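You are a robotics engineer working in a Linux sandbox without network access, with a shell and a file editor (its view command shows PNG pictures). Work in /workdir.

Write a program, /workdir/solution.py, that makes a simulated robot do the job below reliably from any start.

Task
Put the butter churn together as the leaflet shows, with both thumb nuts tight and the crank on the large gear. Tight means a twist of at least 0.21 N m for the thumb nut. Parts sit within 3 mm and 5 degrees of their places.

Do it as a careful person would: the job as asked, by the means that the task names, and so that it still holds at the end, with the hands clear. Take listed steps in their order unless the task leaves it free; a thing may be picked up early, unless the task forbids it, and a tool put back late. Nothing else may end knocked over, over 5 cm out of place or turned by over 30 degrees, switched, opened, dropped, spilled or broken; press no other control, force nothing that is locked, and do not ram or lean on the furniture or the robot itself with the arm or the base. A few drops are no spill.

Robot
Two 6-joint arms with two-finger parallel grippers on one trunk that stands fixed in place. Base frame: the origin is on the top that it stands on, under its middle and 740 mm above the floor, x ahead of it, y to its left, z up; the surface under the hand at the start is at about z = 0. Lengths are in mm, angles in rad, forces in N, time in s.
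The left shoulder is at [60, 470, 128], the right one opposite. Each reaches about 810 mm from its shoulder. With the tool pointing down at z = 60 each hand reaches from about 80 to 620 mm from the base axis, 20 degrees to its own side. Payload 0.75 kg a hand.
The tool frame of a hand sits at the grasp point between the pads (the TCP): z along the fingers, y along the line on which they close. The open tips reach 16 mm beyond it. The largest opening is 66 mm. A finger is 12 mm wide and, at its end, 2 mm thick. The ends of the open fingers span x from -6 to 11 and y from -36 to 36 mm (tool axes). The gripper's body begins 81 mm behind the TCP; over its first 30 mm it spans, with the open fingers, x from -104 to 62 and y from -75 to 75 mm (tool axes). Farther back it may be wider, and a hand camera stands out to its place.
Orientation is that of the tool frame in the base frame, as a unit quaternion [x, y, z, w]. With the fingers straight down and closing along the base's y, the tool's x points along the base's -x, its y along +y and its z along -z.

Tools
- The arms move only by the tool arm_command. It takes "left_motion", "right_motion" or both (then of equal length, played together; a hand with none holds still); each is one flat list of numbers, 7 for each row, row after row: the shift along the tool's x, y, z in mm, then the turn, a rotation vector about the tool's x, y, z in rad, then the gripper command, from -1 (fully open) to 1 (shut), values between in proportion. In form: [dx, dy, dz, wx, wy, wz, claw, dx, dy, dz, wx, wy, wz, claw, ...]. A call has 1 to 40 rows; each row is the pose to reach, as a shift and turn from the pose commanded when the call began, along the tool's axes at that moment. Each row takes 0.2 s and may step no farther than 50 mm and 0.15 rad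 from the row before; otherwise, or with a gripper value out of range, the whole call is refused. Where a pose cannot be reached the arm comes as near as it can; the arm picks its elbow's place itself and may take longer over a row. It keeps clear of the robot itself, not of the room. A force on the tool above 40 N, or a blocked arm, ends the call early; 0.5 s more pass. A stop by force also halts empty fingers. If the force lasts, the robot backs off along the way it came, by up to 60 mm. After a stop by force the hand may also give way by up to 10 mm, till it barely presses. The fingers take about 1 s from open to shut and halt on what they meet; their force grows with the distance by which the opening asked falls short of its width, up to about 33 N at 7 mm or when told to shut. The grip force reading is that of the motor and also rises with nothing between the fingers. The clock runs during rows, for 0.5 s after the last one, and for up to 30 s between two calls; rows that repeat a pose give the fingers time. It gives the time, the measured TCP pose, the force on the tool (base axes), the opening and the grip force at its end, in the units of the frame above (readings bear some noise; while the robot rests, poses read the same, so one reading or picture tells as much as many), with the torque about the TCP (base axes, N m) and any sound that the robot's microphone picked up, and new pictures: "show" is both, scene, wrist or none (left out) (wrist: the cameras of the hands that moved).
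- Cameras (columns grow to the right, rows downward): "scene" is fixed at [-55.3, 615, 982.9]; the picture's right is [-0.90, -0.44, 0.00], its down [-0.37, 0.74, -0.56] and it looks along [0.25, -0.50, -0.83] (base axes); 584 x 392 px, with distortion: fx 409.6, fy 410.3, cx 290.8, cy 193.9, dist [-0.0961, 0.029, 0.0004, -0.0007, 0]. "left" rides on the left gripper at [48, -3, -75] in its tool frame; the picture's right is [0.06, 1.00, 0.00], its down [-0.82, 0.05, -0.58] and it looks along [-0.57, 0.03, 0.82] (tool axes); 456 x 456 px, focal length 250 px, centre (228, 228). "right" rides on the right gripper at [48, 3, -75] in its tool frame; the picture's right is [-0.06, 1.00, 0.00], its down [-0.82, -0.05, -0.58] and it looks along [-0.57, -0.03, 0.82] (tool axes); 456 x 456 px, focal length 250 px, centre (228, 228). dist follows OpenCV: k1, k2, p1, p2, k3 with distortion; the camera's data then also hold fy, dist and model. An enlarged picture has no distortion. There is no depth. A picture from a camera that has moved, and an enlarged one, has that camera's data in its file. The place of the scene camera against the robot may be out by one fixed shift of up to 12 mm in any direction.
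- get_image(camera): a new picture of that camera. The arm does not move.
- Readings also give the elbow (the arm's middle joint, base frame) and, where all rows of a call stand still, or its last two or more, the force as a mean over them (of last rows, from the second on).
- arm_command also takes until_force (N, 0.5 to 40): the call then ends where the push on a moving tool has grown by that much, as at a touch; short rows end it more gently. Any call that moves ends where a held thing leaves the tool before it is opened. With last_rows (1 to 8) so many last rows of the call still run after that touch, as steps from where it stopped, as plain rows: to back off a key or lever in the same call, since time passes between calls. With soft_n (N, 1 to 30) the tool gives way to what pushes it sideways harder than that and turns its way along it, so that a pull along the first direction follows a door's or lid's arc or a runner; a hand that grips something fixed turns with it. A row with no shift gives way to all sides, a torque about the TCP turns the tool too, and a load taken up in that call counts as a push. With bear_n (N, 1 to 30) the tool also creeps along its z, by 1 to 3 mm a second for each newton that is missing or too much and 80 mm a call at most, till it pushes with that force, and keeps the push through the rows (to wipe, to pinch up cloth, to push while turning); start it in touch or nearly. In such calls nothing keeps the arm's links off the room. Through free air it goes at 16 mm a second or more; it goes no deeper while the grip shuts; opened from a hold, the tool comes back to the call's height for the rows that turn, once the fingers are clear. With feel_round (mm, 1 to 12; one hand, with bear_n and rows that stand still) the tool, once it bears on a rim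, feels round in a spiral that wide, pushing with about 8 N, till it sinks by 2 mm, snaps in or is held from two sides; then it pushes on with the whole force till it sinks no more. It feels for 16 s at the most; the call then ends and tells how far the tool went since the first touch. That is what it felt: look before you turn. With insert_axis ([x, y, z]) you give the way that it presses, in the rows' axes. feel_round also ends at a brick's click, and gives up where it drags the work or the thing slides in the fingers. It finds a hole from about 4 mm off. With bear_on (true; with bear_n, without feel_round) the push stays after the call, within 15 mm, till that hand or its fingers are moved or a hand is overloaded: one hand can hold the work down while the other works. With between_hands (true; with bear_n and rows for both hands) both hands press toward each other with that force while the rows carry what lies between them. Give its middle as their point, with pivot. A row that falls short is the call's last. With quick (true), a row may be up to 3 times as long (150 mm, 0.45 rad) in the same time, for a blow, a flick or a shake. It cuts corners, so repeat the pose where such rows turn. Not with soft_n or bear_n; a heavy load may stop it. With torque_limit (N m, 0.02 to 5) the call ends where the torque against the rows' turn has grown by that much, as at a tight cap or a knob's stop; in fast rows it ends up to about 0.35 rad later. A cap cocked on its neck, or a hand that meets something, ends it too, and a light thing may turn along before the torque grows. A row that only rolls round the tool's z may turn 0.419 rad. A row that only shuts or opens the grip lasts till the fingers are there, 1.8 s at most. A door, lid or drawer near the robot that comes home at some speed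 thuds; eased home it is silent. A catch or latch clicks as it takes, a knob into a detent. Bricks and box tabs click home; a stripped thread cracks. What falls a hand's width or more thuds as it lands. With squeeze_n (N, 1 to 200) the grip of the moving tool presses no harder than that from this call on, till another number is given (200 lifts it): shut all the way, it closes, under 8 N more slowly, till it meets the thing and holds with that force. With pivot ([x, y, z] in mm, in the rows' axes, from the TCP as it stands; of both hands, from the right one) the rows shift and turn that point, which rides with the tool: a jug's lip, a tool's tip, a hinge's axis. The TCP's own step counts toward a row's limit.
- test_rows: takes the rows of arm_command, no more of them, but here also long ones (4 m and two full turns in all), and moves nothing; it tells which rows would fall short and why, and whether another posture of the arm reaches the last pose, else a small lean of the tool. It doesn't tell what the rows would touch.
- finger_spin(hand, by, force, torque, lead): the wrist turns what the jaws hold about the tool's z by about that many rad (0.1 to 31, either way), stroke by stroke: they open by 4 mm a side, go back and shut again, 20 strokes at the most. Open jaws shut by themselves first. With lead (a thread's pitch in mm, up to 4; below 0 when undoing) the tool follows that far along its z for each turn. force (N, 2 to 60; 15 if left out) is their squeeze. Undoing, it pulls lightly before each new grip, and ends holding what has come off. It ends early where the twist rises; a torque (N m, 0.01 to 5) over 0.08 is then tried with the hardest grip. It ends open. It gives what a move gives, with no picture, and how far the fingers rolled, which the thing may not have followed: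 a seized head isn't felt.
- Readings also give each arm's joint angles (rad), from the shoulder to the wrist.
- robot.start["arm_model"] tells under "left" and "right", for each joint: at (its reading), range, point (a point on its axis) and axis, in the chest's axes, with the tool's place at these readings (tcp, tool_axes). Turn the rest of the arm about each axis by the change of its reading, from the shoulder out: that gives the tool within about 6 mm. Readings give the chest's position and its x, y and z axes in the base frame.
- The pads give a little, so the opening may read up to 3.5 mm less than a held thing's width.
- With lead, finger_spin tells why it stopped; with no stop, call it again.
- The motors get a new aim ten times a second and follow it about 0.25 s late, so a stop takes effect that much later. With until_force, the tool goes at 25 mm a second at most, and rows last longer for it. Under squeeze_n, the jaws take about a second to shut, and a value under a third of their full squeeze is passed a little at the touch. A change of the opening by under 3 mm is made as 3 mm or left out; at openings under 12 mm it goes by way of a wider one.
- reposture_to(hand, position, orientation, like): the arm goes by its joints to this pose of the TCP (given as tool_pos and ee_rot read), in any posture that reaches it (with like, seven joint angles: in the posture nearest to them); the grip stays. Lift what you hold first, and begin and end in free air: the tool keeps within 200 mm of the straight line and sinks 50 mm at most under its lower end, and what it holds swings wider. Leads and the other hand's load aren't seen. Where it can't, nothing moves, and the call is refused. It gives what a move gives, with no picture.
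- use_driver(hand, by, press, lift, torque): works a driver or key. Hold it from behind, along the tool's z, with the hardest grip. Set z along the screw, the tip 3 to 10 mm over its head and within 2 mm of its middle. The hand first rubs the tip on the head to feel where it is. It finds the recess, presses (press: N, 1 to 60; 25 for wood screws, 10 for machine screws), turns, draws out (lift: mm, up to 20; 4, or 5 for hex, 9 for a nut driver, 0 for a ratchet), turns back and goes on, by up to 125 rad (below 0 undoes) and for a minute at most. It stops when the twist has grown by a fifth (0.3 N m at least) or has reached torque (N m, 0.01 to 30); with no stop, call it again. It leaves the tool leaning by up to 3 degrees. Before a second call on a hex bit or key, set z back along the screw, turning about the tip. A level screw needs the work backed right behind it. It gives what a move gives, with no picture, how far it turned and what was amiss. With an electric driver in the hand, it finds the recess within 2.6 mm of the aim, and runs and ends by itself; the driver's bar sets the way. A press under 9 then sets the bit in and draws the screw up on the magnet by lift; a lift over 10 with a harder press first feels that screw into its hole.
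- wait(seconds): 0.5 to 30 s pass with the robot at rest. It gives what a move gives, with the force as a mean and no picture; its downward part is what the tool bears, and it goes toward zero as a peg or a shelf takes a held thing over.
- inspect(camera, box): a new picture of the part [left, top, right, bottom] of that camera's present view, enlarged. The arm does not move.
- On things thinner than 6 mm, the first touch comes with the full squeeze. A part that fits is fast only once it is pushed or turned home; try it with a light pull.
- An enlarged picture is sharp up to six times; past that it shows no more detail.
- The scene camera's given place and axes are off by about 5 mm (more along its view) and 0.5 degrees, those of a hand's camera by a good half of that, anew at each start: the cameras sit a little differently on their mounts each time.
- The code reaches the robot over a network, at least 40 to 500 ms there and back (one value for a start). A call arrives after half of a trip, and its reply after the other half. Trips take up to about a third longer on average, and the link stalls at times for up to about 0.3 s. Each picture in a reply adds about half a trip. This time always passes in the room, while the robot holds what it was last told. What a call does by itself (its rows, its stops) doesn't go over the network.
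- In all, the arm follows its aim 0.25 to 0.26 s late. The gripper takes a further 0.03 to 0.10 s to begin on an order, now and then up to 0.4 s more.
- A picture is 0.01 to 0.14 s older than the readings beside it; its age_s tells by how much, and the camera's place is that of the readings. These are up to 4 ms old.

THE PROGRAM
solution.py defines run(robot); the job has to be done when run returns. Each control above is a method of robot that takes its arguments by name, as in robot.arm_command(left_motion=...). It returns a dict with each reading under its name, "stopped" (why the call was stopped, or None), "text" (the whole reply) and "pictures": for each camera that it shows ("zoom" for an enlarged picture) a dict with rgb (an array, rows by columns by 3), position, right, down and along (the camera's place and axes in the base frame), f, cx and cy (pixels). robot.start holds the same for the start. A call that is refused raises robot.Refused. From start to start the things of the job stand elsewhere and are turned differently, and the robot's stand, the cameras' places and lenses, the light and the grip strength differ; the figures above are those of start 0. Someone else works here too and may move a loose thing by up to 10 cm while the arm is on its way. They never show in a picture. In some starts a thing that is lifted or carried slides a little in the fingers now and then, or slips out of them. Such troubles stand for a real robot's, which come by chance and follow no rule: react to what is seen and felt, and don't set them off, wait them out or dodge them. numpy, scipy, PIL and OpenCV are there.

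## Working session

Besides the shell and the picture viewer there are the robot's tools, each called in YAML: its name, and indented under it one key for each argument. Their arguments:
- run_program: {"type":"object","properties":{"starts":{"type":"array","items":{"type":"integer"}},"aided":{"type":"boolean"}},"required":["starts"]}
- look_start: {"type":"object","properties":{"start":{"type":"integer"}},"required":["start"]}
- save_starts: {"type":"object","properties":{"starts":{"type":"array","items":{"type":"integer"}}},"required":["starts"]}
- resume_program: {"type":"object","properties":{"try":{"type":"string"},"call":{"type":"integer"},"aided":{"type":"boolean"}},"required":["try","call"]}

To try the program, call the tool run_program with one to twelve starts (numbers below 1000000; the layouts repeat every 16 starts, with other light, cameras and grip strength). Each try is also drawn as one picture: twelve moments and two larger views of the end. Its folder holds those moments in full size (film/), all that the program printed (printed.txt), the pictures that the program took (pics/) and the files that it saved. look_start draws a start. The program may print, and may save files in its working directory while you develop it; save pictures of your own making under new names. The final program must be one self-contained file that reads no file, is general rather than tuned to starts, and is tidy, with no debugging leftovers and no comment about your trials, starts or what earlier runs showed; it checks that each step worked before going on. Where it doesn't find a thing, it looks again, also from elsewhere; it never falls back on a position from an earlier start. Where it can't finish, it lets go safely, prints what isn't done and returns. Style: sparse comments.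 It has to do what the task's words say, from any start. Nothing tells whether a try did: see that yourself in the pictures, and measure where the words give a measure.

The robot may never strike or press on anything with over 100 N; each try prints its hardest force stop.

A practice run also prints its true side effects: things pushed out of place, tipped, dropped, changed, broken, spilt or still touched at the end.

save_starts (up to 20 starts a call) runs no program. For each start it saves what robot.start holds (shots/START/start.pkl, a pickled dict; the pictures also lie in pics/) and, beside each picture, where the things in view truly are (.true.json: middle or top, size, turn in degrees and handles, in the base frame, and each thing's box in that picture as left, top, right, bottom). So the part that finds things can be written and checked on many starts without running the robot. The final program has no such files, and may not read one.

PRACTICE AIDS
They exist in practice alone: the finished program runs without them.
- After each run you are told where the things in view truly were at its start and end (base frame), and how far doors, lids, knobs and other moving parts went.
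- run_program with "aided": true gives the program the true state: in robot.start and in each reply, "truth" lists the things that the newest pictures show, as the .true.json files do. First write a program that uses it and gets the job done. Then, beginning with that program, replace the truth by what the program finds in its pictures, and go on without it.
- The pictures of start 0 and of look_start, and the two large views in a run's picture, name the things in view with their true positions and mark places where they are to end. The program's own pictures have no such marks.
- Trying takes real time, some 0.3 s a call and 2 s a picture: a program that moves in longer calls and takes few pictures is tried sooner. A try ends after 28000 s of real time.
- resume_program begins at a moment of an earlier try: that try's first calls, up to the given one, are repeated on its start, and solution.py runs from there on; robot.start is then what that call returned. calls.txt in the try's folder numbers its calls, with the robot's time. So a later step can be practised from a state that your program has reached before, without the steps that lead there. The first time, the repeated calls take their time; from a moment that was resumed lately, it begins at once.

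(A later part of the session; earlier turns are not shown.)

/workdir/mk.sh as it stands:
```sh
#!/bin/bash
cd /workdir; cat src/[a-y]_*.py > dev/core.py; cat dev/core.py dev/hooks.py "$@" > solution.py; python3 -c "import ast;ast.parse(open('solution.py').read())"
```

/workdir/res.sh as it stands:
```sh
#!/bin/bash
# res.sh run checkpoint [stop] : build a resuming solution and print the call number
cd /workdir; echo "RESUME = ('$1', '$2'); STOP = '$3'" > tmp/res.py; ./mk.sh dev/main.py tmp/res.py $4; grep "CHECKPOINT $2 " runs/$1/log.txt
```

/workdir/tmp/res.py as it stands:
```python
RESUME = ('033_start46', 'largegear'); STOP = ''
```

```bash
cd /workdir && cat src/g_search.py
```

```text
# ---------------------------------------------------------------- finding things

class Sweep:
    """Guesses (x, y, yaw) at where a picture shows a shape that rests on the table in one of its lies."""

    def __init__(self, view, eye, shape, lie, masks, clear):
        self.view, self.eye, self.shape, self.lie, self.masks, self.clear = view, eye, shape, lie, masks, clear
        above, tipped = apply(inv(lie), (0, 0, 1e4)), tilt_of(lie) > 0
        edges = shape.contours(above)
        edges = edges[(abs(edges[:, 3:] @ lie[2, :3]) < 0.5 + 0.3 * tipped) & ~blocked(edges[:, :3], above, shape.solids, -0.15)]
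        edges = edges[np.linspace(0, len(edges) - 1, 70).astype(int)]
        self.edges = np.c_[apply(lie, edges[:, :3]), edges[:, 3:] @ lie[:3, :3].T]
        self.spots = {colour: apply(lie, spots * (1, 1, 1 - 0.35 * tipped)) for colour, spots in shape.spots.items()}
        self.period = 2 * PI if tipped else shape.period

    def seeds(self, count):
        """Guesses that put a spot of the shape on a pixel of its colour; small patches get their share."""
        colour, spots = next(iter(self.spots.items()))
        mask = cv2.morphologyEx(np.uint8(self.masks[colour] & self.clear), cv2.MORPH_OPEN, np.ones((2, 2)))
        _, labels, stats, _ = cv2.connectedComponentsWithStats(mask)
        pixels, area = np.argwhere(mask)[:, ::-1], stats[labels[mask > 0], cv2.CC_STAT_AREA]
        if not len(pixels):
            return np.zeros((0, 3))
        weight = 1 / area.clip((self.shape.girth * self.view.f / self.eye[2, 3]) ** 2)
        count = min(count, 60 * len(pixels))
        rays = self.view.rays(RNG.choice(pixels, count, p=weight / weight.sum())) @ self.eye[:3, :3].T
        x, y, z = RNG.choice(spots, count).T
        points = self.eye[:2, 3] + rays[:, :2] * ((z + 2 - self.eye[2, 3]) / rays[:, 2].clip(None, -0.01))[:, None]
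        yaw = RNG.uniform(0, self.period, count)
        return np.c_[points - np.c_[x * np.cos(yaw) - y * np.sin(yaw), x * np.sin(yaw) + y * np.cos(yaw)], yaw]

    def scores(self, guesses, blur):
        view, back = self.view, inv(self.eye)
        R = back[:3, :3] @ Rotation.from_rotvec(guesses * (0, 0, 1)).as_matrix()
        p = apply(back, guesses * (1, 1, 0) + (0, 0, 2))
        uv, normals = view.project_all(R, p, self.edges)
        score = (view.support(uv, normals, blur, self.shape.contrast) * view.at(self.clear, uv)).mean(1)
        for colour, spots in self.spots.items():
            uv = view.pixels(spots @ R.transpose(0, 2, 1) + p[:, None])
            shown = view.inside(uv) & view.at(self.clear, uv)
            score *= 0.1 + ((view.at(self.masks[colour], uv) & shown).sum(1) / (shown.sum(1) + 1)) ** 1.5
        return score

    def distinct(self, guesses, blur, count):
        scores, kept = self.scores(guesses, blur), []
        guesses = guesses[np.argsort(-scores)[:(scores > 0.06).sum()]]
        while len(guesses) and len(kept) < count:
            kept.append(guesses[0])
            apart = norm(guesses[:, :2] - guesses[0, :2], axis=1) / self.shape.radius
            if self.shape.radius > 35 and self.period or self.period > PI:
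                apart += abs(wrap(guesses[:, 2] - guesses[0, 2], self.period))
            guesses = guesses[apart > (0.5 if self.shape.radius > 35 else 1.2)]
        return np.reshape(kept, (-1, 3))

    def run(self, allowed):
        """The likeliest poses in the camera's frame."""
        guesses = self.seeds(40000 if "any" in self.shape.spots else 12000)
        guesses = guesses[allowed(guesses[:, :2])]
        grain = self.eye[2, 3] / self.view.f
        coarse, fine = (1.1 * 2 ** round(np.log2(max(max(self.shape.radius, 25) / grain / k, 1))) for k in (22, 44))
        for blur, count in ((coarse, 10), (fine, 6)):
            if len(guesses):
                scale = blur * grain * np.array([1, 1, 1.5 / self.shape.radius])
                guesses = self.distinct(guesses, blur, count)[:, None] + scale * RNG.standard_normal((200, 3))
                guesses = guesses.reshape(-1, 3)
        guesses = self.distinct(guesses, fine, 3) if len(guesses) else []
        return [inv(self.eye) @ flat(x, y, 2, yaw) @ self.lie for x, y, yaw in guesses]


class Search(Bench):
    REGION = np.array([(0, -620), (560, 780)])
    STATIONS = [(330, 170), (330, 470), (170, 330), (450, 330), (330, -130), (330, -370), (170, -260), (450, -260),
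                (200, 30), (450, 30), (200, 600), (420, 620), (200, -480), (420, -500)]

    def unscreened(self, arm, view, thing, bearer):
        """A mask of the pixels that show neither the fingers nor a known thing other than these two."""
        mask = np.ones(view.rgb.shape[:2], np.uint8)
        solids = [apply(inv(arm.camera.local), s) for s in hand_solids(arm.width)[:4]]
        for other in self.things:
            if other.known and other is not bearer and thing not in (other, other.parent) and other.shape.solids:
                solids += [apply(inv(arm.camera.world()) @ other.world(), s) for s in other.shape.bulk]
        for solid in solids:
            if solid[:, 2].max() > 20:
                cv2.fillConvexPoly(mask, cv2.convexHull(view.pixels(solid).clip(-9999, 9999).astype(np.int32)), 0)
        return cv2.erode(mask, np.ones((3, 3), np.uint8)) > 0

    def vacant(self, thing, bearer, places):
        """At which places a thing could rest on its bearer, or else on the table among the things that are known."""
        if bearer:
            return norm(places - bearer.world()[:2, 3], axis=1) < bearer.shape.radius
        free = ((places > self.REGION[0]) & (places < self.REGION[1])).all(1)
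        for other in self.things:
            kinds = {other.kind, thing.kind}
            if other.known and other is not thing and ("tray" not in kinds or kinds <= {"tray", "stand"}):
                if other.world()[2, 3] < 12:
                    gap = (0.4 if thing.strayed else 0.8) * (other.shape.girth + thing.shape.girth)
                    free &= norm(places - other.world()[:2, 3], axis=1) > gap
        return free

    def sweep(self, arm, view, white, thing, count=3):
        """Likely poses of a thing; one that has strayed may have tipped over, and may lie on the stand or the lid."""
        eye, masks, levels, found = arm.camera.world(), view.colours(white), [(None, 0)], []
        if thing.strayed:
            tops = {self.thing("stand"): BASE_Z, self.thing("lid"): LID_TOP}
            levels += [(other, other.world()[2, 3] + top - 2) for other, top in tops.items() if other.known]
        for bearer, level in levels:
            def allowed(places):
                return self.vacant(thing, bearer, places) & (norm(places - eye[:2, 3], axis=1) < 120 + eye[2, 3])
            clear = self.unscreened(arm, view, thing, bearer)
            for lie in thing.shape.lies[:None if thing.strayed else 1]:
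                found += Sweep(view, eye, thing.shape, raised(lie, level), masks, clear).run(allowed)[:1 if bearer else count]
        return found

    def trial(self, arm, view, thing, T, slack, tries=500, askew=False):
        """A match that starts from pose T in the camera's frame, pinned to its line of sight."""
        world = arm.camera.world() @ T
        level = pose(thing.shape.edges[:, :3].mean(0), world[:3, :3].T)
        J = adjoint(inv(world @ level)) @ arm.camera.jacobian()
        cov = J @ self.belief.cov @ J.T + np.diag((spread(40, 8, 6, 30) if askew else spread(40, 2.5, 0.5, 30)) ** 2)
        sight = inv(T @ level)[:3, 3]
        pinned = np.diag(np.r_[np.zeros(5), (thing.shape.radius / slack / 1.5) ** 2])
        pinned[:3, :3] = (np.eye(3) - np.outer(sight, sight) / (sight @ sight)) / slack ** 2
        cov = adjoint(level) @ np.linalg.inv(np.linalg.inv(cov) + pinned) @ adjoint(level).T
        return Match(view, thing.shape, T, cov, self.screens(arm, thing, T)).run(tries)

    def best_twin(self, arm, view, thing, T):
        """The best match among the turns at which a thing looks much the same."""
        trials = [self.trial(arm, view, thing, T @ flat(0, 0, 0, yaw), 0.6, 200) for yaw in thing.shape.twins]
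        return max(trials, key=lambda match: match.quality + match.crown)

    def examine(self, arm, zoom, thing, guesses):
        """The best match in an enlarged picture; a thing that has strayed may lie askew."""
        matches = sorted((self.trial(arm, zoom, thing, T, 1.5, 1500) for T in guesses), key=lambda m: -m.quality)
        found = []
        for match in matches[:4 if thing.strayed else 1]:
            for _ in range(2 if thing.strayed and match.quality > 0.3 else 0):
                twin = self.best_twin(arm, zoom, thing, match.T)
                askew = self.trial(arm, zoom, thing, twin.T, 1.5, 4000, True)
                match = askew if twin.quality < min(askew.quality - 0.03, 0.85) else twin
            found.append(self.best_twin(arm, zoom, thing, match.T) if match.quality > 0.5 else match)
        for match in found:
            T = arm.camera.world() @ match.T
            match.quality -= 0.03 * (tilt_of(T) > 1) + 0.02 * max(-5 - apply(T, thing.shape.points)[:, 2].min(), 0)
        return max(found, key=lambda m: m.quality)

    def spot(self, arm, view, thing):
        """Look for a thing anywhere in a picture, and make sure of it in an enlarged one."""
        shape, white, tried = thing.shape, view.white(), []
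        small, roughs = shape.radius < 40, []
        for T in self.sweep(arm, view, white, thing):
            turned = 0 if thing.strayed else yaw_of(thing.local) - yaw_of(arm.camera.world() @ T)
            roughs.append(self.trial(arm, view, thing, T @ flat(0, 0, 0, turned - wrap(turned, shape.period or 1)), 2.5))
        for rough in sorted(roughs, key=lambda m: -m.quality):
            points = apply(arm.camera.world() @ rough.T, shape.points)
            middle = points.mean(0)
            if rough.shown() < 0.62 or rough.quality < (0.3 if small else 0.65) or any(norm(middle - p) < 20 for p in tried):
                continue
            tried.append(middle)
            zoom = self.close_up(arm, middle + (points - middle) * (1.3 if thing.strayed else 1))
            match = self.examine(arm, zoom, thing, [rough.T] + (self.sweep(arm, zoom, white, thing, 2) if small else []))
            if match.quality > {"tray": 0.8, "large gear": 0.6}.get(thing.kind, 0.7) and match.shown() > 0.62:
                self.put_on_table(thing, arm.camera.world() @ match.T)
                self.belief.update(arm.camera, thing, match.seen, match.information)
                return True
        return False

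    def put_on_table(self, thing, T):
        if thing.strayed:
            thing.put(None, T, np.zeros(6))
            thing.loosen(spread(100, 8, 10, 20), pose(R=T[:3, :3].T))
        elif thing.kind in ("stand", "tray"):
            thing.put(None, flat(*T[:2, 3], 0, yaw_of(T)), spread(100, 0.1, 0.03, 20))
        else:
            thing.put(None, flat(*T[:2, 3], 2.5, yaw_of(T)), spread(100, 2, 0.8, 20))
        thing.known = True

    def scan(self, arm):
        """Refine what is known and look for the rest."""
        view, missed = self.picture(arm), set()
        for thing in self.things:
            if thing.known and thing.kind != "tray":
                self.observe(arm, view, thing)
        for thing in self.things:
            if not thing.known and thing.kind not in missed and not self.spot(arm, view, thing):
                missed.add(thing.kind)

    def visit(self, place, distance, bearing=None):
        """Scan a place on the table with the nearer arm."""
        arm = self.arms[int(place[1] < 20)]
        T = self.vantage(arm, np.array([*place, 0.0]), distance, -15 * DEG, bearing)
        if T is not None:
            self.travel(arm, T)
            if arm.opening < Arm.WIDEST and not arm.held:
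                arm.grip(Arm.WIDEST)
            self.scan(arm)

    def survey(self, wanted):
        for bearing in (None, PI / 2, -PI / 2):
            for place in self.STATIONS:
                if all(thing.known for thing in wanted):
                    return
                self.visit(place, 450, bearing)

    def locate(self, thing):
        """Find a thing that has moved: near where it was, then anywhere."""
        for distance, bearing in ((330, None), (330, PI / 2), (330, -PI / 2), (450, PI)):
            if not thing.known:
                self.visit(thing.local[:2, 3], distance, bearing)
        self.survey([thing])
        if not thing.known:
            raise Halt("the %s is not to be seen" % thing.kind)

    def find_missing(self):
        for thing in self.things:
            if not thing.known:
                self.locate(thing)

    def lose(self, thing, why):
        thing.forget()
        raise Trouble("the %s %s" % (thing.kind, why))

    def orient(self, arm, view, thing):
        """Settle which way round a thing lies, of the turns at which it looks much the same; gives the change."""
        if len(thing.shape.twins) == 1:
            return np.eye(4)
        T = self.belief.relative(arm.camera, thing)[0]
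        turned = yaw_of(inv(T) @ self.best_twin(arm, view, thing, T).T)
        return thing.spin(turned - wrap(turned, thing.shape.twins[1]))

    def confirm(self, arm, thing):
        view = self.close_up(arm, thing.points())
        if not self.observe(arm, view, thing):
            self.lose(thing, "is not where it was")
        return self.orient(arm, view, thing)
```

```bash
cd /workdir && cat src/h_handling.py
```

```text
# ---------------------------------------------------------------- picking and placing

ANY_TURN = np.arange(24) * PI / 12


class Hold:
    """Where the fingertips go on a part, and at which turns about the upright they may close."""

    def __init__(self, point, width, turns=ANY_TURN, spare=14.0, pad=2.5, cost=0.0, leans=(0, 12, -12, 24, -24, 36)):
        self.point, self.turns, self.leans = np.array(point, float), turns, np.array(leans) * DEG
        self.width, self.opening, self.pad, self.cost = width, min(width + spare, Arm.WIDEST), pad, cost

    def grasps(self):
        """Poses of the tool in the part's frame, each after its cost."""
        for lean, yaw in product(self.leans, self.turns):
            R = pointing(yaw, lean)
            yield self.cost + 15 * lean ** 2, pose(self.point + (0, 0, 5 * abs(np.sin(lean))) - R @ (self.pad, 0, 16), R)

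    def felt(self, arm):
        return max(self.width - 4, 1.5) < arm.width < self.width + 3


class Pinch(Hold):
    """A hold across a part that has tipped over, with the hand leaning toward the part's top."""

    WAISTS = {"dasher": ((0, 0, 85), 11.8), "nut": ((0, 0, 9.2), 27.2), "small gear": ((0, 0, 4.6), 29),
              "large gear": ((0, 0, 4.6), 59), "crank": ((25.6, 0, 28), 20)}

    def __init__(self, part):
        T = part.world()
        self.tilt, up = tilt_of(T), np.arctan2(T[2, 1], T[2, 0])
        super().__init__(*self.WAISTS[part.kind], ANY_TURN if self.tilt > 165 * DEG else [up], leans=(0, 12, 24, 32, 38))

    def grasps(self):
        for lean, up in product(self.tilt - self.leans, self.turns):
            for R in (pointing(up, -lean), pointing(up + PI, lean)):
                yield 6 * lean, pose(self.point - R @ (self.pad, 0, 12), R)


HOLDS = {
    "jar": [Hold((50 * np.cos(a), 50 * np.sin(a), JAR_TOP - 24), 4, (a - PI / 2, a + PI / 2), 22)
            for a in np.arange(16) * PI / 8],
    "dasher": [Hold((0, 0, 103), 11.8, spare=18)],
    "lid": [Hold((66, 0, 7), 36, [PI]), Hold((-66, 0, 7), 36, [0])],
    "nut": [Hold((0, 0, 4), 27.2, ANY_TURN[1::2], pad=0)],
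    "small gear": [Hold((0, 0, 12), 15.5, ANY_TURN[::6], 17), Hold((0, 0, 12), 20.5, ANY_TURN[3::6], 12, cost=2)],
    "large gear": [Hold((0, 0, 11.5), 19)],
    "crank": [Hold((-12, 0, 2), 22, [0])],
}
# Good enough to move a part about the table, but not to fit it.
LOOSE_HOLDS = {"crank": [Hold((25.6, 0, 18), 18, ANY_TURN[2:-1], 18)]}


class Seat:
    """A place for a part: its mating point goes to spot on base, at one of the turns.

    It slides down from the height entry, past rims of (height, thing to aim at or None).
    """

    def __init__(self, base, spot, entry, rims=(), turns=ANY_TURN, mate=np.eye(4)):
        self.base, self.spot, self.mate = base, pose(spot), mate
        self.entry, self.rims, self.turns = entry, rims, turns

    def centre(self):
        return self.base.world() @ self.spot if self.base else self.spot

    def world(self, yaw, lift=0.0):
        return self.centre() @ flat(0, 0, lift, yaw) @ inv(self.mate)

    def misfit(self, T):
        """Where a part at pose T has its mating point, in the seat's frame."""
        return inv(self.centre()) @ T @ self.mate


class Hands(Search):
    HOVER = 50.0
    SLIDE = np.array([1, 0.2, 1, 0.4 * DEG, 2 * DEG, 0.6 * DEG])
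    whim = 0.0

    def placing(self, room, grasp, seat):
        """The easiest turn at which a part held by grasp goes to its seat, and its cost."""
        def cost(yaw):
            above = room.cost(seat.world(yaw, seat.entry + 12) @ grasp, 4)
            return above if above == np.inf else above + room.arm.strain(room.arm.tool.inverse(seat.world(yaw) @ grasp))
        return min((cost(yaw), yaw) for yaw in seat.turns)

    def plan(self, arm, part, seat, holds=None):
        """The cheapest hold and grasp with which one arm takes a part to its seat."""
        holds, options = holds or HOLDS[part.kind] + ([] if seat and seat.base else LOOSE_HOLDS.get(part.kind, [])), []
        room, others = Room(arm, self.things, holds[0].opening), [t for t in self.things if t is not part]
        for hold in holds:
            for cost, grasp in hold.grasps():
                T = part.world() @ grasp
                cost += room.cost(T) + self.whim * RNG.random()
                if cost < np.inf:
                    options.append((cost + room.cost(raised(T, self.HOVER), 4), hold, grasp))
        best = (np.inf, None, None)
        for cost, hold, grasp in sorted(options, key=lambda o: o[0]):
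            if cost + 1 >= best[0]:
                break
            closing = Room(arm, others, hold.opening, stroke=hold.opening - hold.width)
            cost += closing.cost(part.world() @ grasp) - arm.strain(arm.tool.inverse(part.world() @ grasp))
            if seat and cost < best[0]:
                cost += self.placing(Room(arm, self.things, hold.opening, part, inv(grasp)), grasp, seat)[0]
            if cost < best[0]:
                best = (cost, hold, grasp)
        return (*best, arm)

    def seize(self, arm, part, hold, grasp):
        """Bring the open fingers round a thing by sight, and shut them."""
        def over(height):
            return raised(part.world() @ grasp, height)
        arm.grip(hold.opening)
        self.travel(arm, over(self.HOVER))
        part.loosen(spread(1, 0, 0, 1))
        for other, seen in self.look(arm).items():
            loose = other is not part and other.kind != "stand" and not other.fitted
            if loose and seen is False and self.whim < 2 and self.study(arm, other) is False:
                self.lose(other, "is not where it was")
        spun = inv(self.confirm(arm, part))
        grasp, point = spun @ grasp, apply(spun, hold.point)
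        above = min(part.points()[:, 2].max() - apply(over(0), (0, 0, 16))[2] + 6, 30 if part.kind != "dasher" else 48)
        arm.straight(over(above))
        arm.settle(over(above), 1.5)
        if self.study(arm, part) is False:
            self.lose(part, "is not where it was")
        arm.straight(over(2))
        arm.settle(over(0))
        arm.relax()
        arm.grip(0, squeeze_n=200)
        if not hold.felt(arm):
            part.loosen(spread(4, 1, 2, 10))
            raise Trouble("the fingers missed the %s (opening %.1f)" % (part.kind, arm.width))
        return point

    def pick(self, arm, part, hold, grasp, lift=30):
        point = self.seize(arm, part, hold, grasp)
        local = inv(arm.tool.world()) @ part.world()
        local[1, 3] -= apply(local, point)[1]
        part.put(arm.tool, local, spread(1, 1, 0.8, 3))
        arm.held, arm.hold, part.fitted = part, hold, False
        arm.rise(lift, 8)
        self.gauge(arm)

    def gauge(self, arm):
        """Measure how the part lies in the fingers, where it may have slid; tells whether it was seen."""
        part, cov, fits = arm.held, self.belief.cov, []
        view = self.close_up(arm, apply(part.world(), part.shape.points * 1.15))

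        def suppose(slide):
            self.belief.cov = cov.copy()
            part.loosen(self.SLIDE * slide, inv(part.local))
            part.loosen(spread(0, 2 * slide, 0, 0), pose(R=part.world()[:3, :3].T))
        for slide in (0.3, 1, 2, 4, 7) if view else ():
            suppose(slide)
            match = self.match(arm, view, part, 3000)
            if len(match.edges) >= 30 and match.quality >= 0.55:
                fits.append((match.quality - 0.005 * slide, slide, match))
            if match.quality > 0.85:
                break
        self.belief.cov = cov
        if fits:
            _, slide, match = max(fits, key=lambda fit: fit[0])
            suppose(max(slide, 2))
            self.belief.update(arm.camera, part, match.seen, match.information)
        return bool(fits)

    def watch(self, arm, seat, part):
        """Measure a part and the work round its seat in one picture."""
        view = self.close_up(arm, apply(seat.centre(), rod(max(45, part.shape.radius + 15), -10, seat.entry + 25)))
        if arm.held:
            part.loosen(self.SLIDE, inv(part.local))
        seen = {t: self.observe(arm, view, t) for t in self.things if t is part or t.known and (t.fitted or t.kind == "stand")}
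        if arm.held and seen[part] is False:
            self.gauge(arm)
        return seen

    def offset(self, arm, seat, yaw, q=None):
        """How far the held part's mating point is from its seat: x, y, height and turn."""
        T = seat.misfit(arm.tool.forward(arm.tool.q if q is None else q) @ arm.held.local)
        return np.r_[T[:3, 3], wrap(yaw_of(T) - yaw)]

    def posture(self, arm, seat, yaw, wanted):
        """The joints that give a wanted offset with the waist and the elbow left as they are."""
        q, free = arm.tool.q.copy(), np.eye(6)[[1, 3, 4, 5]]
        for _ in range(3):
            now = self.offset(arm, seat, yaw, q)
            rates = np.array([self.offset(arm, seat, yaw, q + 1e-4 * joint) - now for joint in free]) * 1e4
            q += np.linalg.solve(rates.T, wanted - now) @ free
        return q

    def aim(self, arm, seat, yaw, wanted, within=0.4):
        """Nudge the wrist till a dip of the shoulder alone would give the wanted offset."""
        levers = np.array([0, 0, 0, 200, 200, np.hypot(0.5 * arm.held.shape.radius, norm((arm.held.local @ seat.mate)[:2, 3]))])
        for _ in range(9):
            q = self.posture(arm, seat, yaw, wanted)
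            miss = (q - arm.tool.q) * levers
            if norm(miss) < within:
                break
            arm.follow([np.where(abs(miss) > within / 2, q, arm.tool.q)])

    def dip(self, arm, seat, yaw, height):
        q = arm.tool.q.copy()
        q[1] = self.posture(arm, seat, yaw, (0, 0, height, 0))[1]
        arm.follow([q], 2, False)
        return self.offset(arm, seat, yaw)[2]

    def scrub(self, arm, seat, yaw, height, radius):
        """Rub the part round a small circle while the shoulder bears down toward height."""
        now, shoulder = self.offset(arm, seat, yaw), self.posture(arm, seat, yaw, (0, 0, height, 0))[1]
        path = np.array([self.posture(arm, seat, yaw, now + (*aside, 0, 0)) for aside in polygon(radius, 10) + [(radius, 0), (0, 0)]])
        path[:, 1] = shoulder
        arm.follow(path, 0.9, False)
        return self.offset(arm, seat, yaw)[2]

    def engage(self, arm, seat, yaw, level, guide=None):
        """Peck and rub lightly, ever farther round, till the part slips past the rim at level."""
        touch = level
        for k, aside in enumerate([(0, 0)] * 2 + polygon(1.3, 3) + polygon(-2.2, 5)):
            for lift in (3.5, 6, 9):
                if self.offset(arm, seat, yaw)[2] < touch + 1.2:
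                    self.dip(arm, seat, yaw, touch + lift)
            if k:
                self.watch(arm, seat, arm.held)
            centre = apply(inv(seat.centre()) @ guide.world(), (0, 0, guide.shape.height))[:2] if guide else (0, 0)
            turned = (0, 0, 1, -1)[k % 4] * 4 * DEG * (arm.held.shape.radius < 50)
            self.aim(arm, seat, yaw, (*np.add(centre, aside), level, turned))
            touch = self.dip(arm, seat, yaw, level - 5)
            if touch >= level - 2.5:
                touch = self.scrub(arm, seat, yaw, level - 5, 1.5 if k == 1 else 1)
            if touch < level - 2.5:
                return
        raise Trouble("the %s does not go in" % arm.held.kind)

    def lower(self, arm, seat, yaw):
        """Let the part down in steps till something bears it, and tell at which height."""
        height = self.offset(arm, seat, yaw)[2]
        while True:
            goal = max(height - max(6, 0.6 * height), -2.5)
            arm.straight(seat.world(yaw, goal) @ inv(arm.held.local), max(3, height / 8), goal > 3 and not seat.rims)
            self.watch(arm, seat, arm.held)
            height = self.offset(arm, seat, yaw)[2]
            if height > goal + 2.5 or goal < 0:
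                return height

    def check_stand(self, arm):
        stand = self.thing("stand")
        stand.loosen(spread(2, 0, 0, 0.7))
        seen = self.look(arm)
        if seen[stand] is False and not any(hit for t, hit in seen.items() if t.fitted):
            self.lose(stand, "is not where it was")

    def approach(self, arm, seat):
        """Carry the part to just above its seat; gives the turn at which it is to go in."""
        part, room = arm.held, self.room(arm)
        cost, yaw = self.placing(room, inv(part.local), seat)
        if cost == np.inf:
            raise Trouble("the %s cannot reach its place in this grip" % part.kind)

        def over(lift):
            return seat.world(yaw, seat.entry + lift) @ inv(part.local)
        # The part hides its seat, so that is first seen from a little way off.
        inward = (arm.linkage.shoulder - over(0)[:3, 3]) * (1, 1, 0)
        peeks = [pose(over(0)[:3, 0] * (-35, -35, 0)) @ over(18)]
        if part.shape.radius > 50:
            peeks = [pose(share * inward) @ over(lift) for lift in (55, 35) for share in (0, 0.02, 0.04)]
        peek = [T for T in peeks if seat.base and room.cost(T, 6) < np.inf]
        self.travel(arm, peek[0] if peek else over(15))
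        if not self.gauge(arm) and seat.base:
            raise Trouble("the %s has shifted in the fingers" % part.kind)
        if seat.base:
            self.check_stand(arm)
        else:
            self.look(arm)
        if peek:
            self.watch(arm, seat, part)
            arm.straight(over(12))
        arm.straight(over(4), 6)
        arm.settle(over(4), 1.5)
        self.watch(arm, seat, part)
        return yaw

    def place(self, arm, seat):
        part, stand = arm.held, self.thing("stand")
        yaw = self.approach(arm, seat)
        for level, guide in seat.rims:
            self.engage(arm, seat, yaw, level, guide)
        for _ in range(3):
            height = self.lower(arm, seat, yaw)
            if height < 2.5 or not seat.base:
                break
            self.engage(arm, seat, yaw, height)
        else:
            raise Trouble("the %s does not go down" % part.kind)
        self.release(arm, stand if seat.base else None)

    def release(self, arm, base):
        part, hold = arm.held, arm.hold
        arm.relax()
        arm.held = None
        part.put(base, inv(base.world()) @ part.world() if base else part.world(), spread(1, 1.5, 1.5, 3))
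        part.fitted = base is not None
        arm.grip(hold.opening)
        arm.rise(min(part.shape.height - hold.point[2], 42) + 18)

    def table_seats(self, part, arms, lie=np.eye(4)):
        """Bare places on the table with the turns at which a part has room there, the handiest first."""
        places = np.mgrid[140:440:30, -330:460:30].reshape(2, -1).T
        far = np.max([abs(norm(places - arm.linkage.shoulder[:2], axis=1) - 350) for arm in arms], axis=0)
        hulls = [planes(other.points()[:, :2]) for other in self.things if other.known and other is not part]
        for place in places[np.argsort(far + 0.5 * abs(places[:, 0] - 240))]:
            outlines = (apply(flat(*place, 0, yaw) @ lie, part.shape.points)[:, :2] for yaw in ANY_TURN)
            roomy = [all((points @ hull[:, :2].T + hull[:, 2]).min(0).max() > 18 for hull in hulls) for points in outlines]
            if any(roomy):
                yield Seat(None, (*place, 0), 12, turns=ANY_TURN[roomy], mate=inv(lie))

    def set_down(self, arm):
        """Put the held part on the table, as nearly upright as the hand can lean."""
        part, room, grasp = arm.held, self.room(arm), inv(arm.held.local)
        hand = Room(arm, [t for t in self.things if t is not part], arm.hold.opening)
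        axis = np.cross((0, 0, 1), grasp[:3, 2])
        for tilt in np.arange(0, PI - tilt_of(grasp) + 0.01, 6 * DEG):
            lie = part.shape.resting(turn(axis * tilt / (norm(axis) + 1e-9)))
            for seat in islice(self.table_seats(part, [arm], lie), 20):
                seat.turns = [yaw for yaw in seat.turns if hand.cost(seat.world(yaw) @ grasp) < 3.5]
                if seat.turns and self.placing(room, grasp, seat)[0] < 5:
                    self.place(arm, seat)
                    return part.forget()
        raise Trouble("there is no room to set the %s down" % part.kind)

    def right(self, part):
        """Turn a part that has tipped over toward upright, and find it again."""
        if part.kind not in Pinch.WAISTS:
            raise Halt("the %s has tipped over" % part.kind)
        cost, hold, grasp, arm = min((self.plan(arm, part, None, [Pinch(part)]) for arm in self.arms), key=lambda p: p[0])
        if cost == np.inf:
            raise Trouble("the %s has tipped over where it cannot be taken hold of" % part.kind)
        self.pick(arm, part, hold, grasp)
        self.set_down(arm)
        self.locate(part)

    def relay(self, part, seat):
        """The cheapest plan that puts a part down where the arm nearest to its seat can take it, and that place."""
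        taker = min(self.arms, key=lambda arm: norm(arm.linkage.shoulder - seat.centre()[:3, 3]))
        giver = min(self.arms, key=lambda arm: self.plan(arm, part, None)[0])
        best, lying = (np.inf, None, None), (part.parent, part.local)
        for k, rest in enumerate(islice(self.table_seats(part, (giver, taker)), 30)):
            if k > 3 and best[0] < np.inf:
                break
            cost, hold, grasp, _ = plan = self.plan(giver, part, rest)
            if cost < best[0]:
                yaw = self.placing(Room(giver, self.things, hold.opening, part, inv(grasp)), grasp, rest)[1]
                part.parent, part.local = None, rest.world(yaw)
                cost += self.plan(taker, part, seat)[0]
                part.parent, part.local = lying
                rest.turns = [turn for turn in rest.turns if abs(wrap(turn - yaw)) < 0.3]
                best = min(best, (cost, plan, rest), key=lambda b: b[0])
        return best
```

```bash
cd /workdir && cat src/i_churn.py src/z_run.py dev/hooks.py dev/main.py; cat show.sh
```

```text
# ---------------------------------------------------------------- the job

class Churn(Hands):
    LID_Z = SHOULDER_Z - SPIGOT - 0.3
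    NUT_DOWN, NUT_START, PITCH = LID_Z + LID_TOP, 154.5, 1.25
    SWING, FACET, TIGHT, AWKWARD = 7 * PI / 8, PI / 4, 0.34, 9.3

    def __init__(self, robot):
        super().__init__(robot)
        self.stand, self.lid, self.dasher, self.jar, *self.nuts, self.small, self.large, self.crank = self.things[:9]
        self.posts = [-POST_X, POST_X]

    # Bringing a part to its seat.

    def route_of(self, part, seat):
        """A plan, and the place on the table where it is to end if it does not lead to the seat."""
        plan = min((self.plan(arm, part, seat) for arm in self.arms), key=lambda p: p[0])
        if plan[0] > self.AWKWARD:
            cost, first, rest = self.relay(part, seat)
            if cost < plan[0]:
                return first, rest
        if plan[0] == np.inf:
            raise Trouble("the %s cannot be taken hold of" % part.kind)
        return plan, None

    def fetch(self, part, seat):
        """Pick a part up, after righting it or putting it within reach if need be; gives the arm that holds it."""
        for _ in range(5):
            if tilt_of(part.world()) > 35 * DEG:
                self.right(part)
                continue
            (_, hold, grasp, arm), rest = self.route_of(part, seat)
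            self.pick(arm, part, hold, grasp, max(seat.entry + 12 if part.fitted else 0, 30))
            if rest is None:
                return arm
            self.place(arm, rest)
            self.look(arm)
        raise Trouble("the %s cannot be brought within reach" % part.kind)

    def sits(self, arm, part, seat):
        """Look whether a part that has been let go is in its seat."""
        for doubt in (0, 3, 6):
            if doubt:
                part.loosen(spread(doubt, doubt, doubt, 2 * doubt))
                T = self.vantage(arm, seat.centre()[:3, 3], 200 + part.shape.radius, 15 * DEG, RNG.uniform(-PI, PI))
                if T is not None:
                    self.travel(arm, T)
            if self.watch(arm, seat, part)[part]:
                misfit = seat.misfit(part.world())
                if norm(misfit[:3, 3]) < 2.5 and tilt_of(misfit) < 4 * DEG:
                    return True
                if doubt:
                    return False
        self.lose(part, "is not in its place")

    def empty_hands(self):
        for arm in self.arms:
            if arm.held:
                self.set_down(arm)

    def preview(self, part, seat):
        """Study a seat with an empty hand, since the part will hide it."""
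        for arm in sorted(self.arms, key=lambda arm: norm(arm.linkage.shoulder - part.world()[:3, 3])):
            T = self.vantage(arm, seat.centre()[:3, 3], 170 + part.shape.radius + max(seat.entry - 20, 0), 15 * DEG)
            if T is not None:
                self.travel(arm, T)
                self.check_stand(arm)
                if seat.base in (self.dasher, self.large):
                    seat.base.loosen(spread(0.3, 0, 0, 12))
                view = self.close_up(arm, apply(seat.centre(), rod(35 + part.shape.radius, 0, 20)))
                if self.observe(arm, view, seat.base, 3000) is not None:
                    self.orient(arm, view, seat.base)
                    self.observe(arm, view, seat.base)
                return

    def fit(self, part, seat_of):
        """One go at a part; True once it is seen to sit."""
        self.find_missing()
        self.empty_hands()
        self.find_missing()
        self.preview(part, seat_of())
        seat = seat_of()
        arm = self.fetch(part, seat)
        self.place(arm, seat)
        return self.sits(arm, part, seat)

    # The seats.

    def jar_seat(self):
        depth = BASE_Z - RECESS_Z
        return Seat(self.stand, (0, 0, RECESS_Z), depth, [(depth - 0.3, None)])

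    def dasher_seat(self):
        return Seat(self.stand, (0, 0, RECESS_Z + JAR_FLOOR), JAR_TOP - JAR_FLOOR)

    def lid_seat(self):
        shaft = RECESS_Z + JAR_FLOOR + DASHER_TOP - self.LID_Z
        rims = [(shaft - 1.5, self.dasher), (STUD_Z - self.LID_Z - SPIGOT - 1.5, None)]
        return Seat(self.stand, (0, 0, self.LID_Z), shaft, rims, (0, PI))

    def nut_seat(self, post):
        return Seat(self.stand, (post, 0, self.NUT_START), STUD_Z - self.NUT_START, [(STUD_Z - self.NUT_START - 1, None)])

    def small_seat(self):
        height = self.NUT_DOWN - RECESS_Z - JAR_FLOOR
        entry = DASHER_TOP - height
        return Seat(self.dasher, (0, 0, height), entry, [(entry - 0.5, None)], np.arange(4) * PI / 2)

    def large_seat(self):
        phase = (PI - yaw_of(inv(self.lid.world()) @ self.small.world()) * SMALL_TEETH) / LARGE_TEETH
        entry = PIN_TOP - LID_TOP
        return Seat(self.lid, (0, PIN_Y, LID_TOP), entry, [(entry - 0.5, None)], phase + np.arange(LARGE_TEETH) * 2 * PI / LARGE_TEETH)

    def crank_seat(self):
        return Seat(self.large, (0, 0, HUB_TOP), 13.6, [(13, None)], np.arange(4) * PI / 2, flat(CRANK_HOLE, 0, 0))

    # The thumb nuts.

    def spare_reach(self, arm, post):
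        T = pose(apply(self.stand.world(), (post, 0, self.NUT_START + 32)) - arm.tool.errors[9:12], pointing(0))
        return arm.linkage.stretch(T)

    def screwing_arm(self, post):
        return max(self.arms, key=lambda arm: self.spare_reach(arm, post))

    def draw_near(self, k):
        """Slide the stand a little by a stud, if no hand can stand upright over that."""
        self.find_missing()
        post = self.posts[k]
        arm = self.screwing_arm(post)
        spare = self.spare_reach(arm, post)
        if spare > 7:
            return True
        way = (arm.linkage.shoulder - apply(self.stand.world(), (post, 0, 0))) * (1, 1, 0)
        hold = Hold((post, 0, self.NUT_DOWN + 4), 8, spare=18)
        cost, _, grasp, _ = self.plan(arm, self.stand, None, [hold])
        if cost == np.inf:
            raise Trouble("a post is out of reach")
        self.seize(arm, self.stand, hold, grasp)
        start = arm.tool.world()
        arm.straight(pose(way / norm(way) * min(1.1 * (14 - spare), 30)) @ start, 2, False)
        arm.relax()
        arm.grip(hold.opening)
        self.stand.local = pose((arm.tool.world() - start)[:3, 3] * (1, 1, 0)) @ self.stand.local
        self.stand.loosen(spread(2, 0, 0, 6), pose((post, 0, 0)))
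        arm.rise(40)
        self.look(arm)
        return False

    def straddle(self, arm, nut, angle):
        """Stand the open fingers upright round the nut, with the wrist rolled to angle."""
        arm.roll(angle, 0.4)
        for doubt in (1, 0.3):
            self.stand.loosen(spread(doubt, 0, 0, doubt))
            nut.loosen(spread(0, 0.4 * doubt, 0, 8 * doubt))
            if not any(self.watch(arm, self.nut_seat(nut.local[0, 3]), nut).values()):
                self.lose(self.stand, "is not where it was")
            if doubt == 1:
                upright = pointing(yaw_of(arm.tool.world() @ pose(R=rot_y(PI))))
                arm.settle(pose(apply(nut.world(), (0, 0, 21)), upright), 0.8)

    def tighten(self, arm):
        """Turn on in small steps with the hardest grip; gives the greatest twist."""
        arm.grip(0, squeeze_n=200)
        peak = 0.0
        for _ in range(28):
            if peak < self.TIGHT and arm.roll(arm.command[5] + 0.04, 0.02):
                peak = max(peak, arm.twist())
        arm.roll(arm.tool.q[5] + arm.sag[5], 0.1)
        return peak

    def screw(self, k):
        """Run a nut down its stud stroke by stroke, and tighten it."""
        self.find_missing()
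        nut, post = self.nuts[k], self.posts[k]
        arm, hold = self.screwing_arm(post), Hold((0, 0, 5), 27, spare=11, pad=0, leans=[0])
        arm.grip(hold.opening)
        room = self.room(arm)
        T = min((nut.world() @ grasp for _, grasp in hold.grasps()),
                key=lambda T: room.cost(T) + norm(arm.tool.inverse(T) - arm.tool.q))
        self.travel(arm, raised(T, 18))
        self.look(arm)
        self.watch(arm, self.nut_seat(post), nut)
        nut.put(self.stand, flat(post, 0, nut.local[2, 3], yaw_of(nut.local)), spread(0.2, 1, 0.5, 5))
        arm.settle(pose(apply(nut.world(), (0, 0, 34)), T[:3, :3]), 1.5)
        arm.straight(pose(apply(nut.world(), (0, 0, 21)), T[:3, :3]), 5)
        snug = False
        for _ in range(16):
            self.straddle(arm, nut, wrap(arm.tool.q[5], self.FACET) - self.FACET if snug else -self.SWING)
            left, start = nut.local[2, 3] - self.NUT_DOWN, arm.tool.q[5]
            if snug:
                twist = self.tighten(arm)
                done, snug = twist > 0.29 and left < 2, twist > 0.15
            else:
                arm.grip(0, squeeze_n=20)
                done, snug = False, not arm.roll(self.SWING, 0.2 if left > 2.5 else 0.12, torque_limit=0.1)
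            turned = arm.tool.q[5] - start
            nut.local = nut.local @ flat(0, 0, -self.PITCH * turned / (2 * PI), -turned)
            arm.grip(hold.opening)
            if done:
                arm.rise(30)
                arm.zero()
                return True
        raise Trouble("the nut does not come tight")

    # The steps.

    def begin(self):
        for arm in self.arms:
            self.park(arm)
        self.survey(self.things)
        self.things = [thing for thing in self.things if thing.known or thing.kind != "tray"]
        return True

    def fit_lid(self):
        if not self.fit(self.lid, self.lid_seat):
            return False
        shaft = flat(*self.lid.local[:2, 3], RECESS_Z + JAR_FLOOR, yaw_of(self.dasher.local))
        self.dasher.put(self.stand, shaft, spread(0.5, 0.5, 0.1, 4))
        self.posts.sort(key=lambda x: apply(self.stand.world(), (x, 0, 0))[1])
        self.nuts.sort(key=lambda nut: nut.world()[1, 3])
        return True

    def fit_nut(self, k):
        return self.fit(self.nuts[k], partial(self.nut_seat, self.posts[k]))

    def steps(self):
        yield "find the parts", self.begin
        yield "put the jar in the stand", partial(self.fit, self.jar, self.jar_seat)
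        yield "put the dasher in the jar", partial(self.fit, self.dasher, self.dasher_seat)
        yield "put the lid on", self.fit_lid
        for k, which in enumerate(("first", "second")):
            yield "reach the %s stud" % which, partial(self.draw_near, k)
            yield "put on the %s thumb nut" % which, partial(self.fit_nut, k)
            yield "tighten the %s thumb nut" % which, partial(self.screw, k)
        yield "put on the small gear", partial(self.fit, self.small, self.small_seat)
        yield "put on the large gear", partial(self.fit, self.large, self.large_seat)
        yield "put on the crank", partial(self.fit, self.crank, self.crank_seat)

    def recover(self):
        """After a mishap: find out what the hands still hold, and bring them clear."""
        for arm in self.arms:
            if arm.held and arm.width < 1.5:
                arm.held.forget()
                arm.held = None
            if arm.held or arm.tool.world()[2, 3] < 300:
                arm.relax()
                if not arm.held and arm.opening == 0:
                    arm.grip(min(arm.width + 14, arm.WIDEST))
                arm.rise(40)

    def persist(self, name, attempt, goes=8):
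        """Try a step till it is seen to have worked, each time a little differently."""
        mishap = False
        for go in range(goes):
            self.whim = min(go, 2)
            try:
                if mishap:
                    self.recover()
                mishap = False
                if attempt():
                    return
            except (Trouble, self.robot.Refused) as trouble:
                print("Could not yet %s: %s" % (name, trouble))
                mishap = True
        raise Halt("no try worked")

    def withdraw(self):
        """Set down whatever is still held, and bring both hands clear."""
        self.recover()
        self.empty_hands()
        for arm in self.arms:
            self.park(arm)
        return True


def run(robot):
    churn = Churn(robot)
    steps = list(churn.steps())
    try:
        while steps:
            churn.persist(*steps[0])
            del steps[0]
    except Halt as halt:
        print("Stopped, as %s. Not done: %s." % (halt, "; ".join(name for name, _ in steps)))
    try:
        churn.persist("withdraw", churn.withdraw, 4)
    except Halt:
        print("The hands could not be brought to rest.")
    if not steps:
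        print("The churn is assembled.")


# ================= dev hooks
import pickle as _pk, time as _tm, os as _os
_print = print
_log = [None]
def print(*a, **k):
    if _log[0] is None: _log[0] = open('log.txt', 'w', buffering=1)
    _print(*a, file=_log[0], **k)
np.set_printoptions(precision=2, suppress=True, linewidth=170)
NAMES={'churn stand':'stand','churn jar':'jar','churn dasher':'dasher','churn lid':'lid','small gear':'small gear','large gear':'large gear','churn crank':'crank','thumb nut':'nut','grey prep tray':'tray','teal prep tray':'tray'}
class Logged:
    def __init__(s, robot, n=0):
        s.r = robot; s.start = robot.start; s.Refused = robot.Refused; s.n = n; s.truth = {}; s.note(robot.start); s.last = robot.start
    def note(s, o):
        for t in o.get('truth') or []:
            if t['name'] in NAMES:
                key = t['name'] + (str(t['centre'][1] > 100) if t['name'] == 'thumb nut' else '')
                s.truth[key] = t
    def __getattr__(s, name):
        f = getattr(s.r, name)
        def g(**kw):
            s.n += 1
            out = f(**kw); s.note(out); s.last = out
            if out.get('stopped'): print('  !! STOP', s.n, out['stopped'])
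            extra = [l for l in out['text'].split('\n') if not l.startswith(('clock', 'left_', 'right_', 'chest', 'left joints', 'right joints', 'truth')) and 'times; it has' not in l]
            if extra and name not in ('get_image', 'inspect'): print('  >>', s.n, name, ' | '.join(extra)[:500])
            return out
        return g
    def __getstate__(s): return {}
    def __setstate__(s, d): pass
def P6(T):
    if T[2, 2] < 0.8: return '(%.1f %.1f %.1f | TILT %.0f toward %.0f)' % (*T[:3, 3], tilt_of(T) / DEG, np.arctan2(T[1, 2], T[0, 2]) / DEG)
    return '(%.1f %.1f %.1f | %.1f %.1f yaw %.1f)' % (*T[:3, 3], *np.degrees(T[:2, 2]), np.degrees(yaw_of(T)))
DRAW = True
_cnt = [0]
_match0 = Bench.match
def _match(self, arm, view, thing, tries):
    m = _match0(self, arm, view, thing, tries)
    if len(m.edges) >= 30:
        d = step_of(inv(m.guess) @ m.T)
        print('    %d see %s %s f%d n%d q%.2f m%.2f' % (self.robot.n, arm.side[0], thing.kind, view.f, len(m.edges), m.quality, m.crown), d[:3], np.degrees(d[3:]))
        overlay(self, view, m)
        DUMP.append((thing.kind, m.T, m.quality, view.f, int(view.rgb.sum()), self.robot.n, arm.side, thing.parent is arm.tool, thing.fitted, m.edges))
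    return m
DUMP = []
def overlay(self, view, m):
    if not hasattr(view, 'ov'): view.ov = cv2.resize(view.rgb, None, fx=2, fy=2, interpolation=cv2.INTER_CUBIC); view.n = self.robot.n
    for u in view.pixels(apply(m.T, m.edges[:, :3])):
        cv2.circle(view.ov, (int(u[0] * 32 + 8), int(u[1] * 32 + 8)), 14, (0, 255, 0) if m.quality > .55 else (255, 0, 255), -1, cv2.LINE_AA, 4)
    cv2.imwrite('ov%04d.jpg' % view.n, view.ov[..., ::-1], [1, 88])
Bench.match = _match
import sys as _sys, types as _ty
def _module():
    m = _ty.ModuleType('churn'); _sys.modules['churn'] = m
    for k, v in list(globals().items()):
        if isinstance(v, type) and v.__module__ in (__name__, 'churn'): v.__module__ = 'churn'; setattr(m, k, v)
def checkpoint(obj, name):
    _module(); _pk.dump(DUMP, open('matches.pkl', 'wb'))
    _pk.dump((obj, obj.robot.n), open('ck_%s.pkl' % name, 'wb')); print('== CHECKPOINT', name, 'call', obj.robot.n)
def restore(robot, path):
    _module()
    obj, n = _pk.load(open(path, 'rb')); r = Logged(robot, n); obj.robot = r
    for a in obj.arms: a.robot = r
    for t in obj.things: t.shape = SHAPES[t.kind]; t.__dict__.setdefault('strayed', False)
    return obj
def seed_truth(B):
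    for key, t in B.robot.truth.items():
        if key in B.seeded: continue
        th = next(x for x in B.things if x.kind == NAMES[t['name']] and not x.known); B.seeded[key] = th
        z = 4 if th.kind not in ('stand', 'tray') and t['foot_top_z'][0] > 2 else 0
        big = th.kind in ('stand', 'tray')
        th.put(None, flat(*t['centre'][:2], z, t['yaw'] * DEG), spread(1, .1 if big else .5, .03 if big else .5, 1)); th.known = True
MOVES = []
_follow0 = Arm.follow
def _follow(self, path, pace=28.0, learn=True):
    q0, c0, s0 = self.tool.q.copy(), self.command.copy(), self.sag.copy()
    r = _follow0(self, path, pace, learn)
    MOVES.append((self.side, self.robot.n, q0, c0, s0, np.array(path[-1]), self.command.copy(), self.tool.q.copy(), learn, self.held.kind if self.held else None))
    if VERBOSE: print('      %d want' % self.robot.n, ((path[-1] - q0) * 1000).round(0), 'miss', ((self.tool.q - path[-1]) * 1000).round(1), 'e', ((self.command - self.tool.q) * 1000).round(0))
    return r
VERBOSE = False
Arm.follow = _follow
_dip0 = Hands.dip
def _dip(self, arm, seat, yaw, height):
    o = self.offset(arm, seat, yaw); r = _dip0(self, arm, seat, yaw, height); n = self.offset(arm, seat, yaw)
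    print('    %d dip to %.1f from' % (self.robot.n, height), o * (1, 1, 1, 57.3), 'got', n * (1, 1, 1, 57.3), )
    return r
Hands.dip = _dip
_trial0 = Search.trial
def _trial(self, arm, view, thing, T, slack, *a):
    m = _trial0(self, arm, view, thing, T, slack, *a)
    if TRIES and view.f > 260 and (slack > 1 and m.quality > .45): print('      %d try %s f%d n%d q%.2f c%.2f' % (self.robot.n, thing.kind, view.f, len(m.edges), m.quality, m.crown), P6(arm.camera.world() @ m.T))
    return m
Search.trial = _trial
_twin0 = Search.best_twin
def _twin(self, arm, view, thing, T):
    m = _twin0(self, arm, view, thing, T)
    if TRIES: print('      %d twin %s q%.2f c%.2f' % (self.robot.n, thing.kind, m.quality, m.crown), P6(arm.camera.world() @ m.T))
    return m
Search.best_twin = _twin
_spot0 = Search.spot
def _spot(self, arm, view, thing):
    r = _spot0(self, arm, view, thing)
    if r: print('  %d FOUND %s' % (self.robot.n, thing.kind), P6(thing.world()))
    return r
Search.spot = _spot
def errors(B):
    out = []
    for t in B.things:
        tr = [x for x in B.robot.truth.values() if NAMES[x['name']] == t.kind]
        if not t.known or not tr: out.append('%s %s' % (t.kind, 'MISSING' if not t.known else '?')); continue
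        W = t.world(); x = min(tr, key=lambda x: norm(W[:2, 3] - x['centre'][:2]))
        out.append('%s %.0f/%.0f' % (t.kind[:5], norm(W[:2, 3] - x['centre'][:2]), wrap(yaw_of(W) / DEG - x['yaw'], t.shape.period / DEG or 1)))
    return ' '.join(out)
TROUBLES = []
_tinit = Trouble.__init__
def _ti(self, *a):
    _tinit(self, *a); TROUBLES.append(a[0][:60]); print('  ## TROUBLE', *a)
Trouble.__init__ = _ti
def trace(cls, name, fmt):
    f = getattr(cls, name)
    def g(self, *a, **k):
        r = f(self, *a, **k); print('  [%s] %d' % (name, self.robot.n), fmt(self, r, *a)); return r
    setattr(cls, name, g)
trace(Hands, 'plan', lambda s, r, arm, part, *a: '%s %s cost %.1f' % (arm.side, part.kind, r[0]) + (' lean %.0f yaw %.0f' % (180 - tilt_of(r[2]) / DEG, yaw_of(part.world() @ r[2] @ pose(R=rot_y(PI))) / DEG) if r[1] else ''))
trace(Hands, 'seize', lambda s, r, arm, part, hold, grasp: 'w %.1f gf %.1f' % (arm.width, arm.reply[arm.side + '_grip_force']) + ' off %s' % (step_of(inv(part.world() @ grasp) @ arm.tool.world()) * (1, 1, 1, 57, 57, 57)))
trace(Hands, 'gauge', lambda s, r, arm: '%s w %.1f in hand %s' % (r, arm.width, P6(inv(arm.held.local) @ pose(R=rot_y(PI)))))
trace(Hands, 'lower', lambda s, r, arm, seat, yaw: P6(seat.misfit(arm.held.world())))
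trace(Hands, 'approach', lambda s, r, arm, seat: P6(seat.misfit(arm.held.world())) + ' want yaw %.0f' % (r / DEG))
trace(Churn, 'sits', lambda s, r, arm, part, seat: '%s %s %s' % (part.kind, r, P6(seat.misfit(part.world()))))
trace(Churn, 'tighten', lambda s, r, arm: 'peak %.2f w %.1f' % (r, arm.width))
trace(Hands, 'scrub', lambda s, r, arm, seat, yaw, h, rad: 'r %.1f %s' % (rad, s.offset(arm, seat, yaw) * (1, 1, 1, 57.3)))
TRIES = False
_examine0 = Search.examine
def _examine(self, arm, zoom, thing, guesses):
    m = _examine0(self, arm, zoom, thing, guesses); overlay(self, zoom, m)
    print('    %d examine %s f%d n%d q%.2f' % (self.robot.n, thing.kind, zoom.f, len(m.edges), m.quality), P6(arm.camera.world() @ m.T))
    if thing.strayed: _pk.dump((self, arm.side, zoom.rgb, zoom.f, zoom.centre, self.things.index(thing), guesses), open('ex%04d.pkl' % self.robot.n, 'wb')) if _module() is None else 0
    return m
Search.examine = _examine
RESUME = None
KEYS = 'survey jar dasher lid reach0 nut0 screw0 reach1 nut1 screw1 smallgear largegear crank'.split()
def run(robot):
    try:
        go(robot)
    except Exception:
        import traceback; print(traceback.format_exc()); _print('FAILED', TROUBLES, traceback.format_exc()[-300:])
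        _pk.dump(DUMP, open('matches.pkl', 'wb'))
def go(robot):
    if RESUME:
        B = restore(robot, '/workdir/runs/%s/ck_%s.pkl' % RESUME); skip = RESUME[1]
    else:
        B = Churn(Logged(robot)); skip = None
    for key, (name, step) in zip(KEYS, B.steps()):
        if skip:
            if key == skip: skip = None
            continue
        print('=== STEP', name, B.robot.n)
        B.persist(name, step)
        checkpoint(B, key)
        if key == globals().get('STOP'): return
    B.persist('withdraw', B.withdraw, 4)
    _print('DONE', B.robot.n, 'calls, clock', B.robot.last['clock'], 'troubles', TROUBLES)
#!/bin/bash
# show.sh [run] : filtered log
d=${1:-$(ls -d /workdir/runs/* | tail -1)}; [ -d "$d" ] || d=/workdir/runs/$d; f=$d/log.txt; [ -f $f ] || f=$d/printed.txt; grep -v "see . tray" $f | cut -c1-${W:-200}
```

```bash
cd /workdir && ./res.sh 033_start52 survey jar
```

```text
== CHECKPOINT survey call 46
```

resume_program:
  try: "033_start52"
  call: 46

```text
start 52: the program ran to its end; ended at 142 s after 40 calls; force stops 0; side effects: none; picture: runs/035_start52/film.png
truly, at the start (base frame, mm): churn stand middle [348.0, -50.0, 82.0], turned 172.0 degrees; churn jar middle [389.0, 273.0, 64.0], turned -77.0 degrees; churn dasher middle [302.0, 406.0, 77.0], turned -164.0 degrees; churn lid middle [428.0, -329.0, 22.0], turned -92.0 degrees; small gear middle [336.0, -310.0, 14.0], turned -92.0 degrees; large gear middle [299.0, -249.0, 22.0], turned -92.0 degrees; churn crank middle [152.0, -343.0, 22.0], turned 56.0 degrees; thumb nut middle [404.0, 409.0, 12.0], turned 8.0 degrees; thumb nut middle [329.0, -371.0, 12.0], turned -169.0 degrees; grey prep tray middle [366.0, -326.0, 6.0], turned -92.0 degrees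; teal prep tray middle [371.0, 342.0, 6.0], turned -85.0 degrees; churn leaflet middle [613.0, -20.0, 133.0], turned -90.0 degrees; napkin middle [326.0, -634.0, 18.0], its own corners [[304.0, -635.0, 1.0], [259.0, -707.0, 1.0], [353.0, -636.0, 1.0], [361.0, -510.0, 3.0]], 23% lying open
truly, at the end (base frame, mm): churn stand middle [348.0, -50.0, 82.0], turned 172.0 degrees; churn jar middle [348.0, -52.0, 76.0], turned -176.0 degrees; churn dasher middle [302.0, 406.0, 77.0], turned -164.0 degrees; churn lid middle [428.0, -329.0, 22.0], turned -92.0 degrees; small gear middle [336.0, -310.0, 14.0], turned -92.0 degrees; large gear middle [299.0, -249.0, 22.0], turned -92.0 degrees; churn crank middle [152.0, -343.0, 22.0], turned 56.0 degrees; thumb nut middle [404.0, 409.0, 12.0], turned 8.0 degrees; thumb nut middle [329.0, -371.0, 12.0], turned -169.0 degrees; churn leaflet middle [613.0, -20.0, 133.0], turned -90.0 degrees; napkin middle [326.0, -634.0, 18.0], its own corners [[304.0, -635.0, 1.0], [259.0, -707.0, 1.0], [353.0, -636.0, 1.0], [361.0, -510.0, 3.0]], 23% lying open; grey prep tray middle [366.0, -326.0, 6.0], turned -92.0 degrees; teal prep tray middle [371.0, 342.0, 6.0], turned -85.0 degrees
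```

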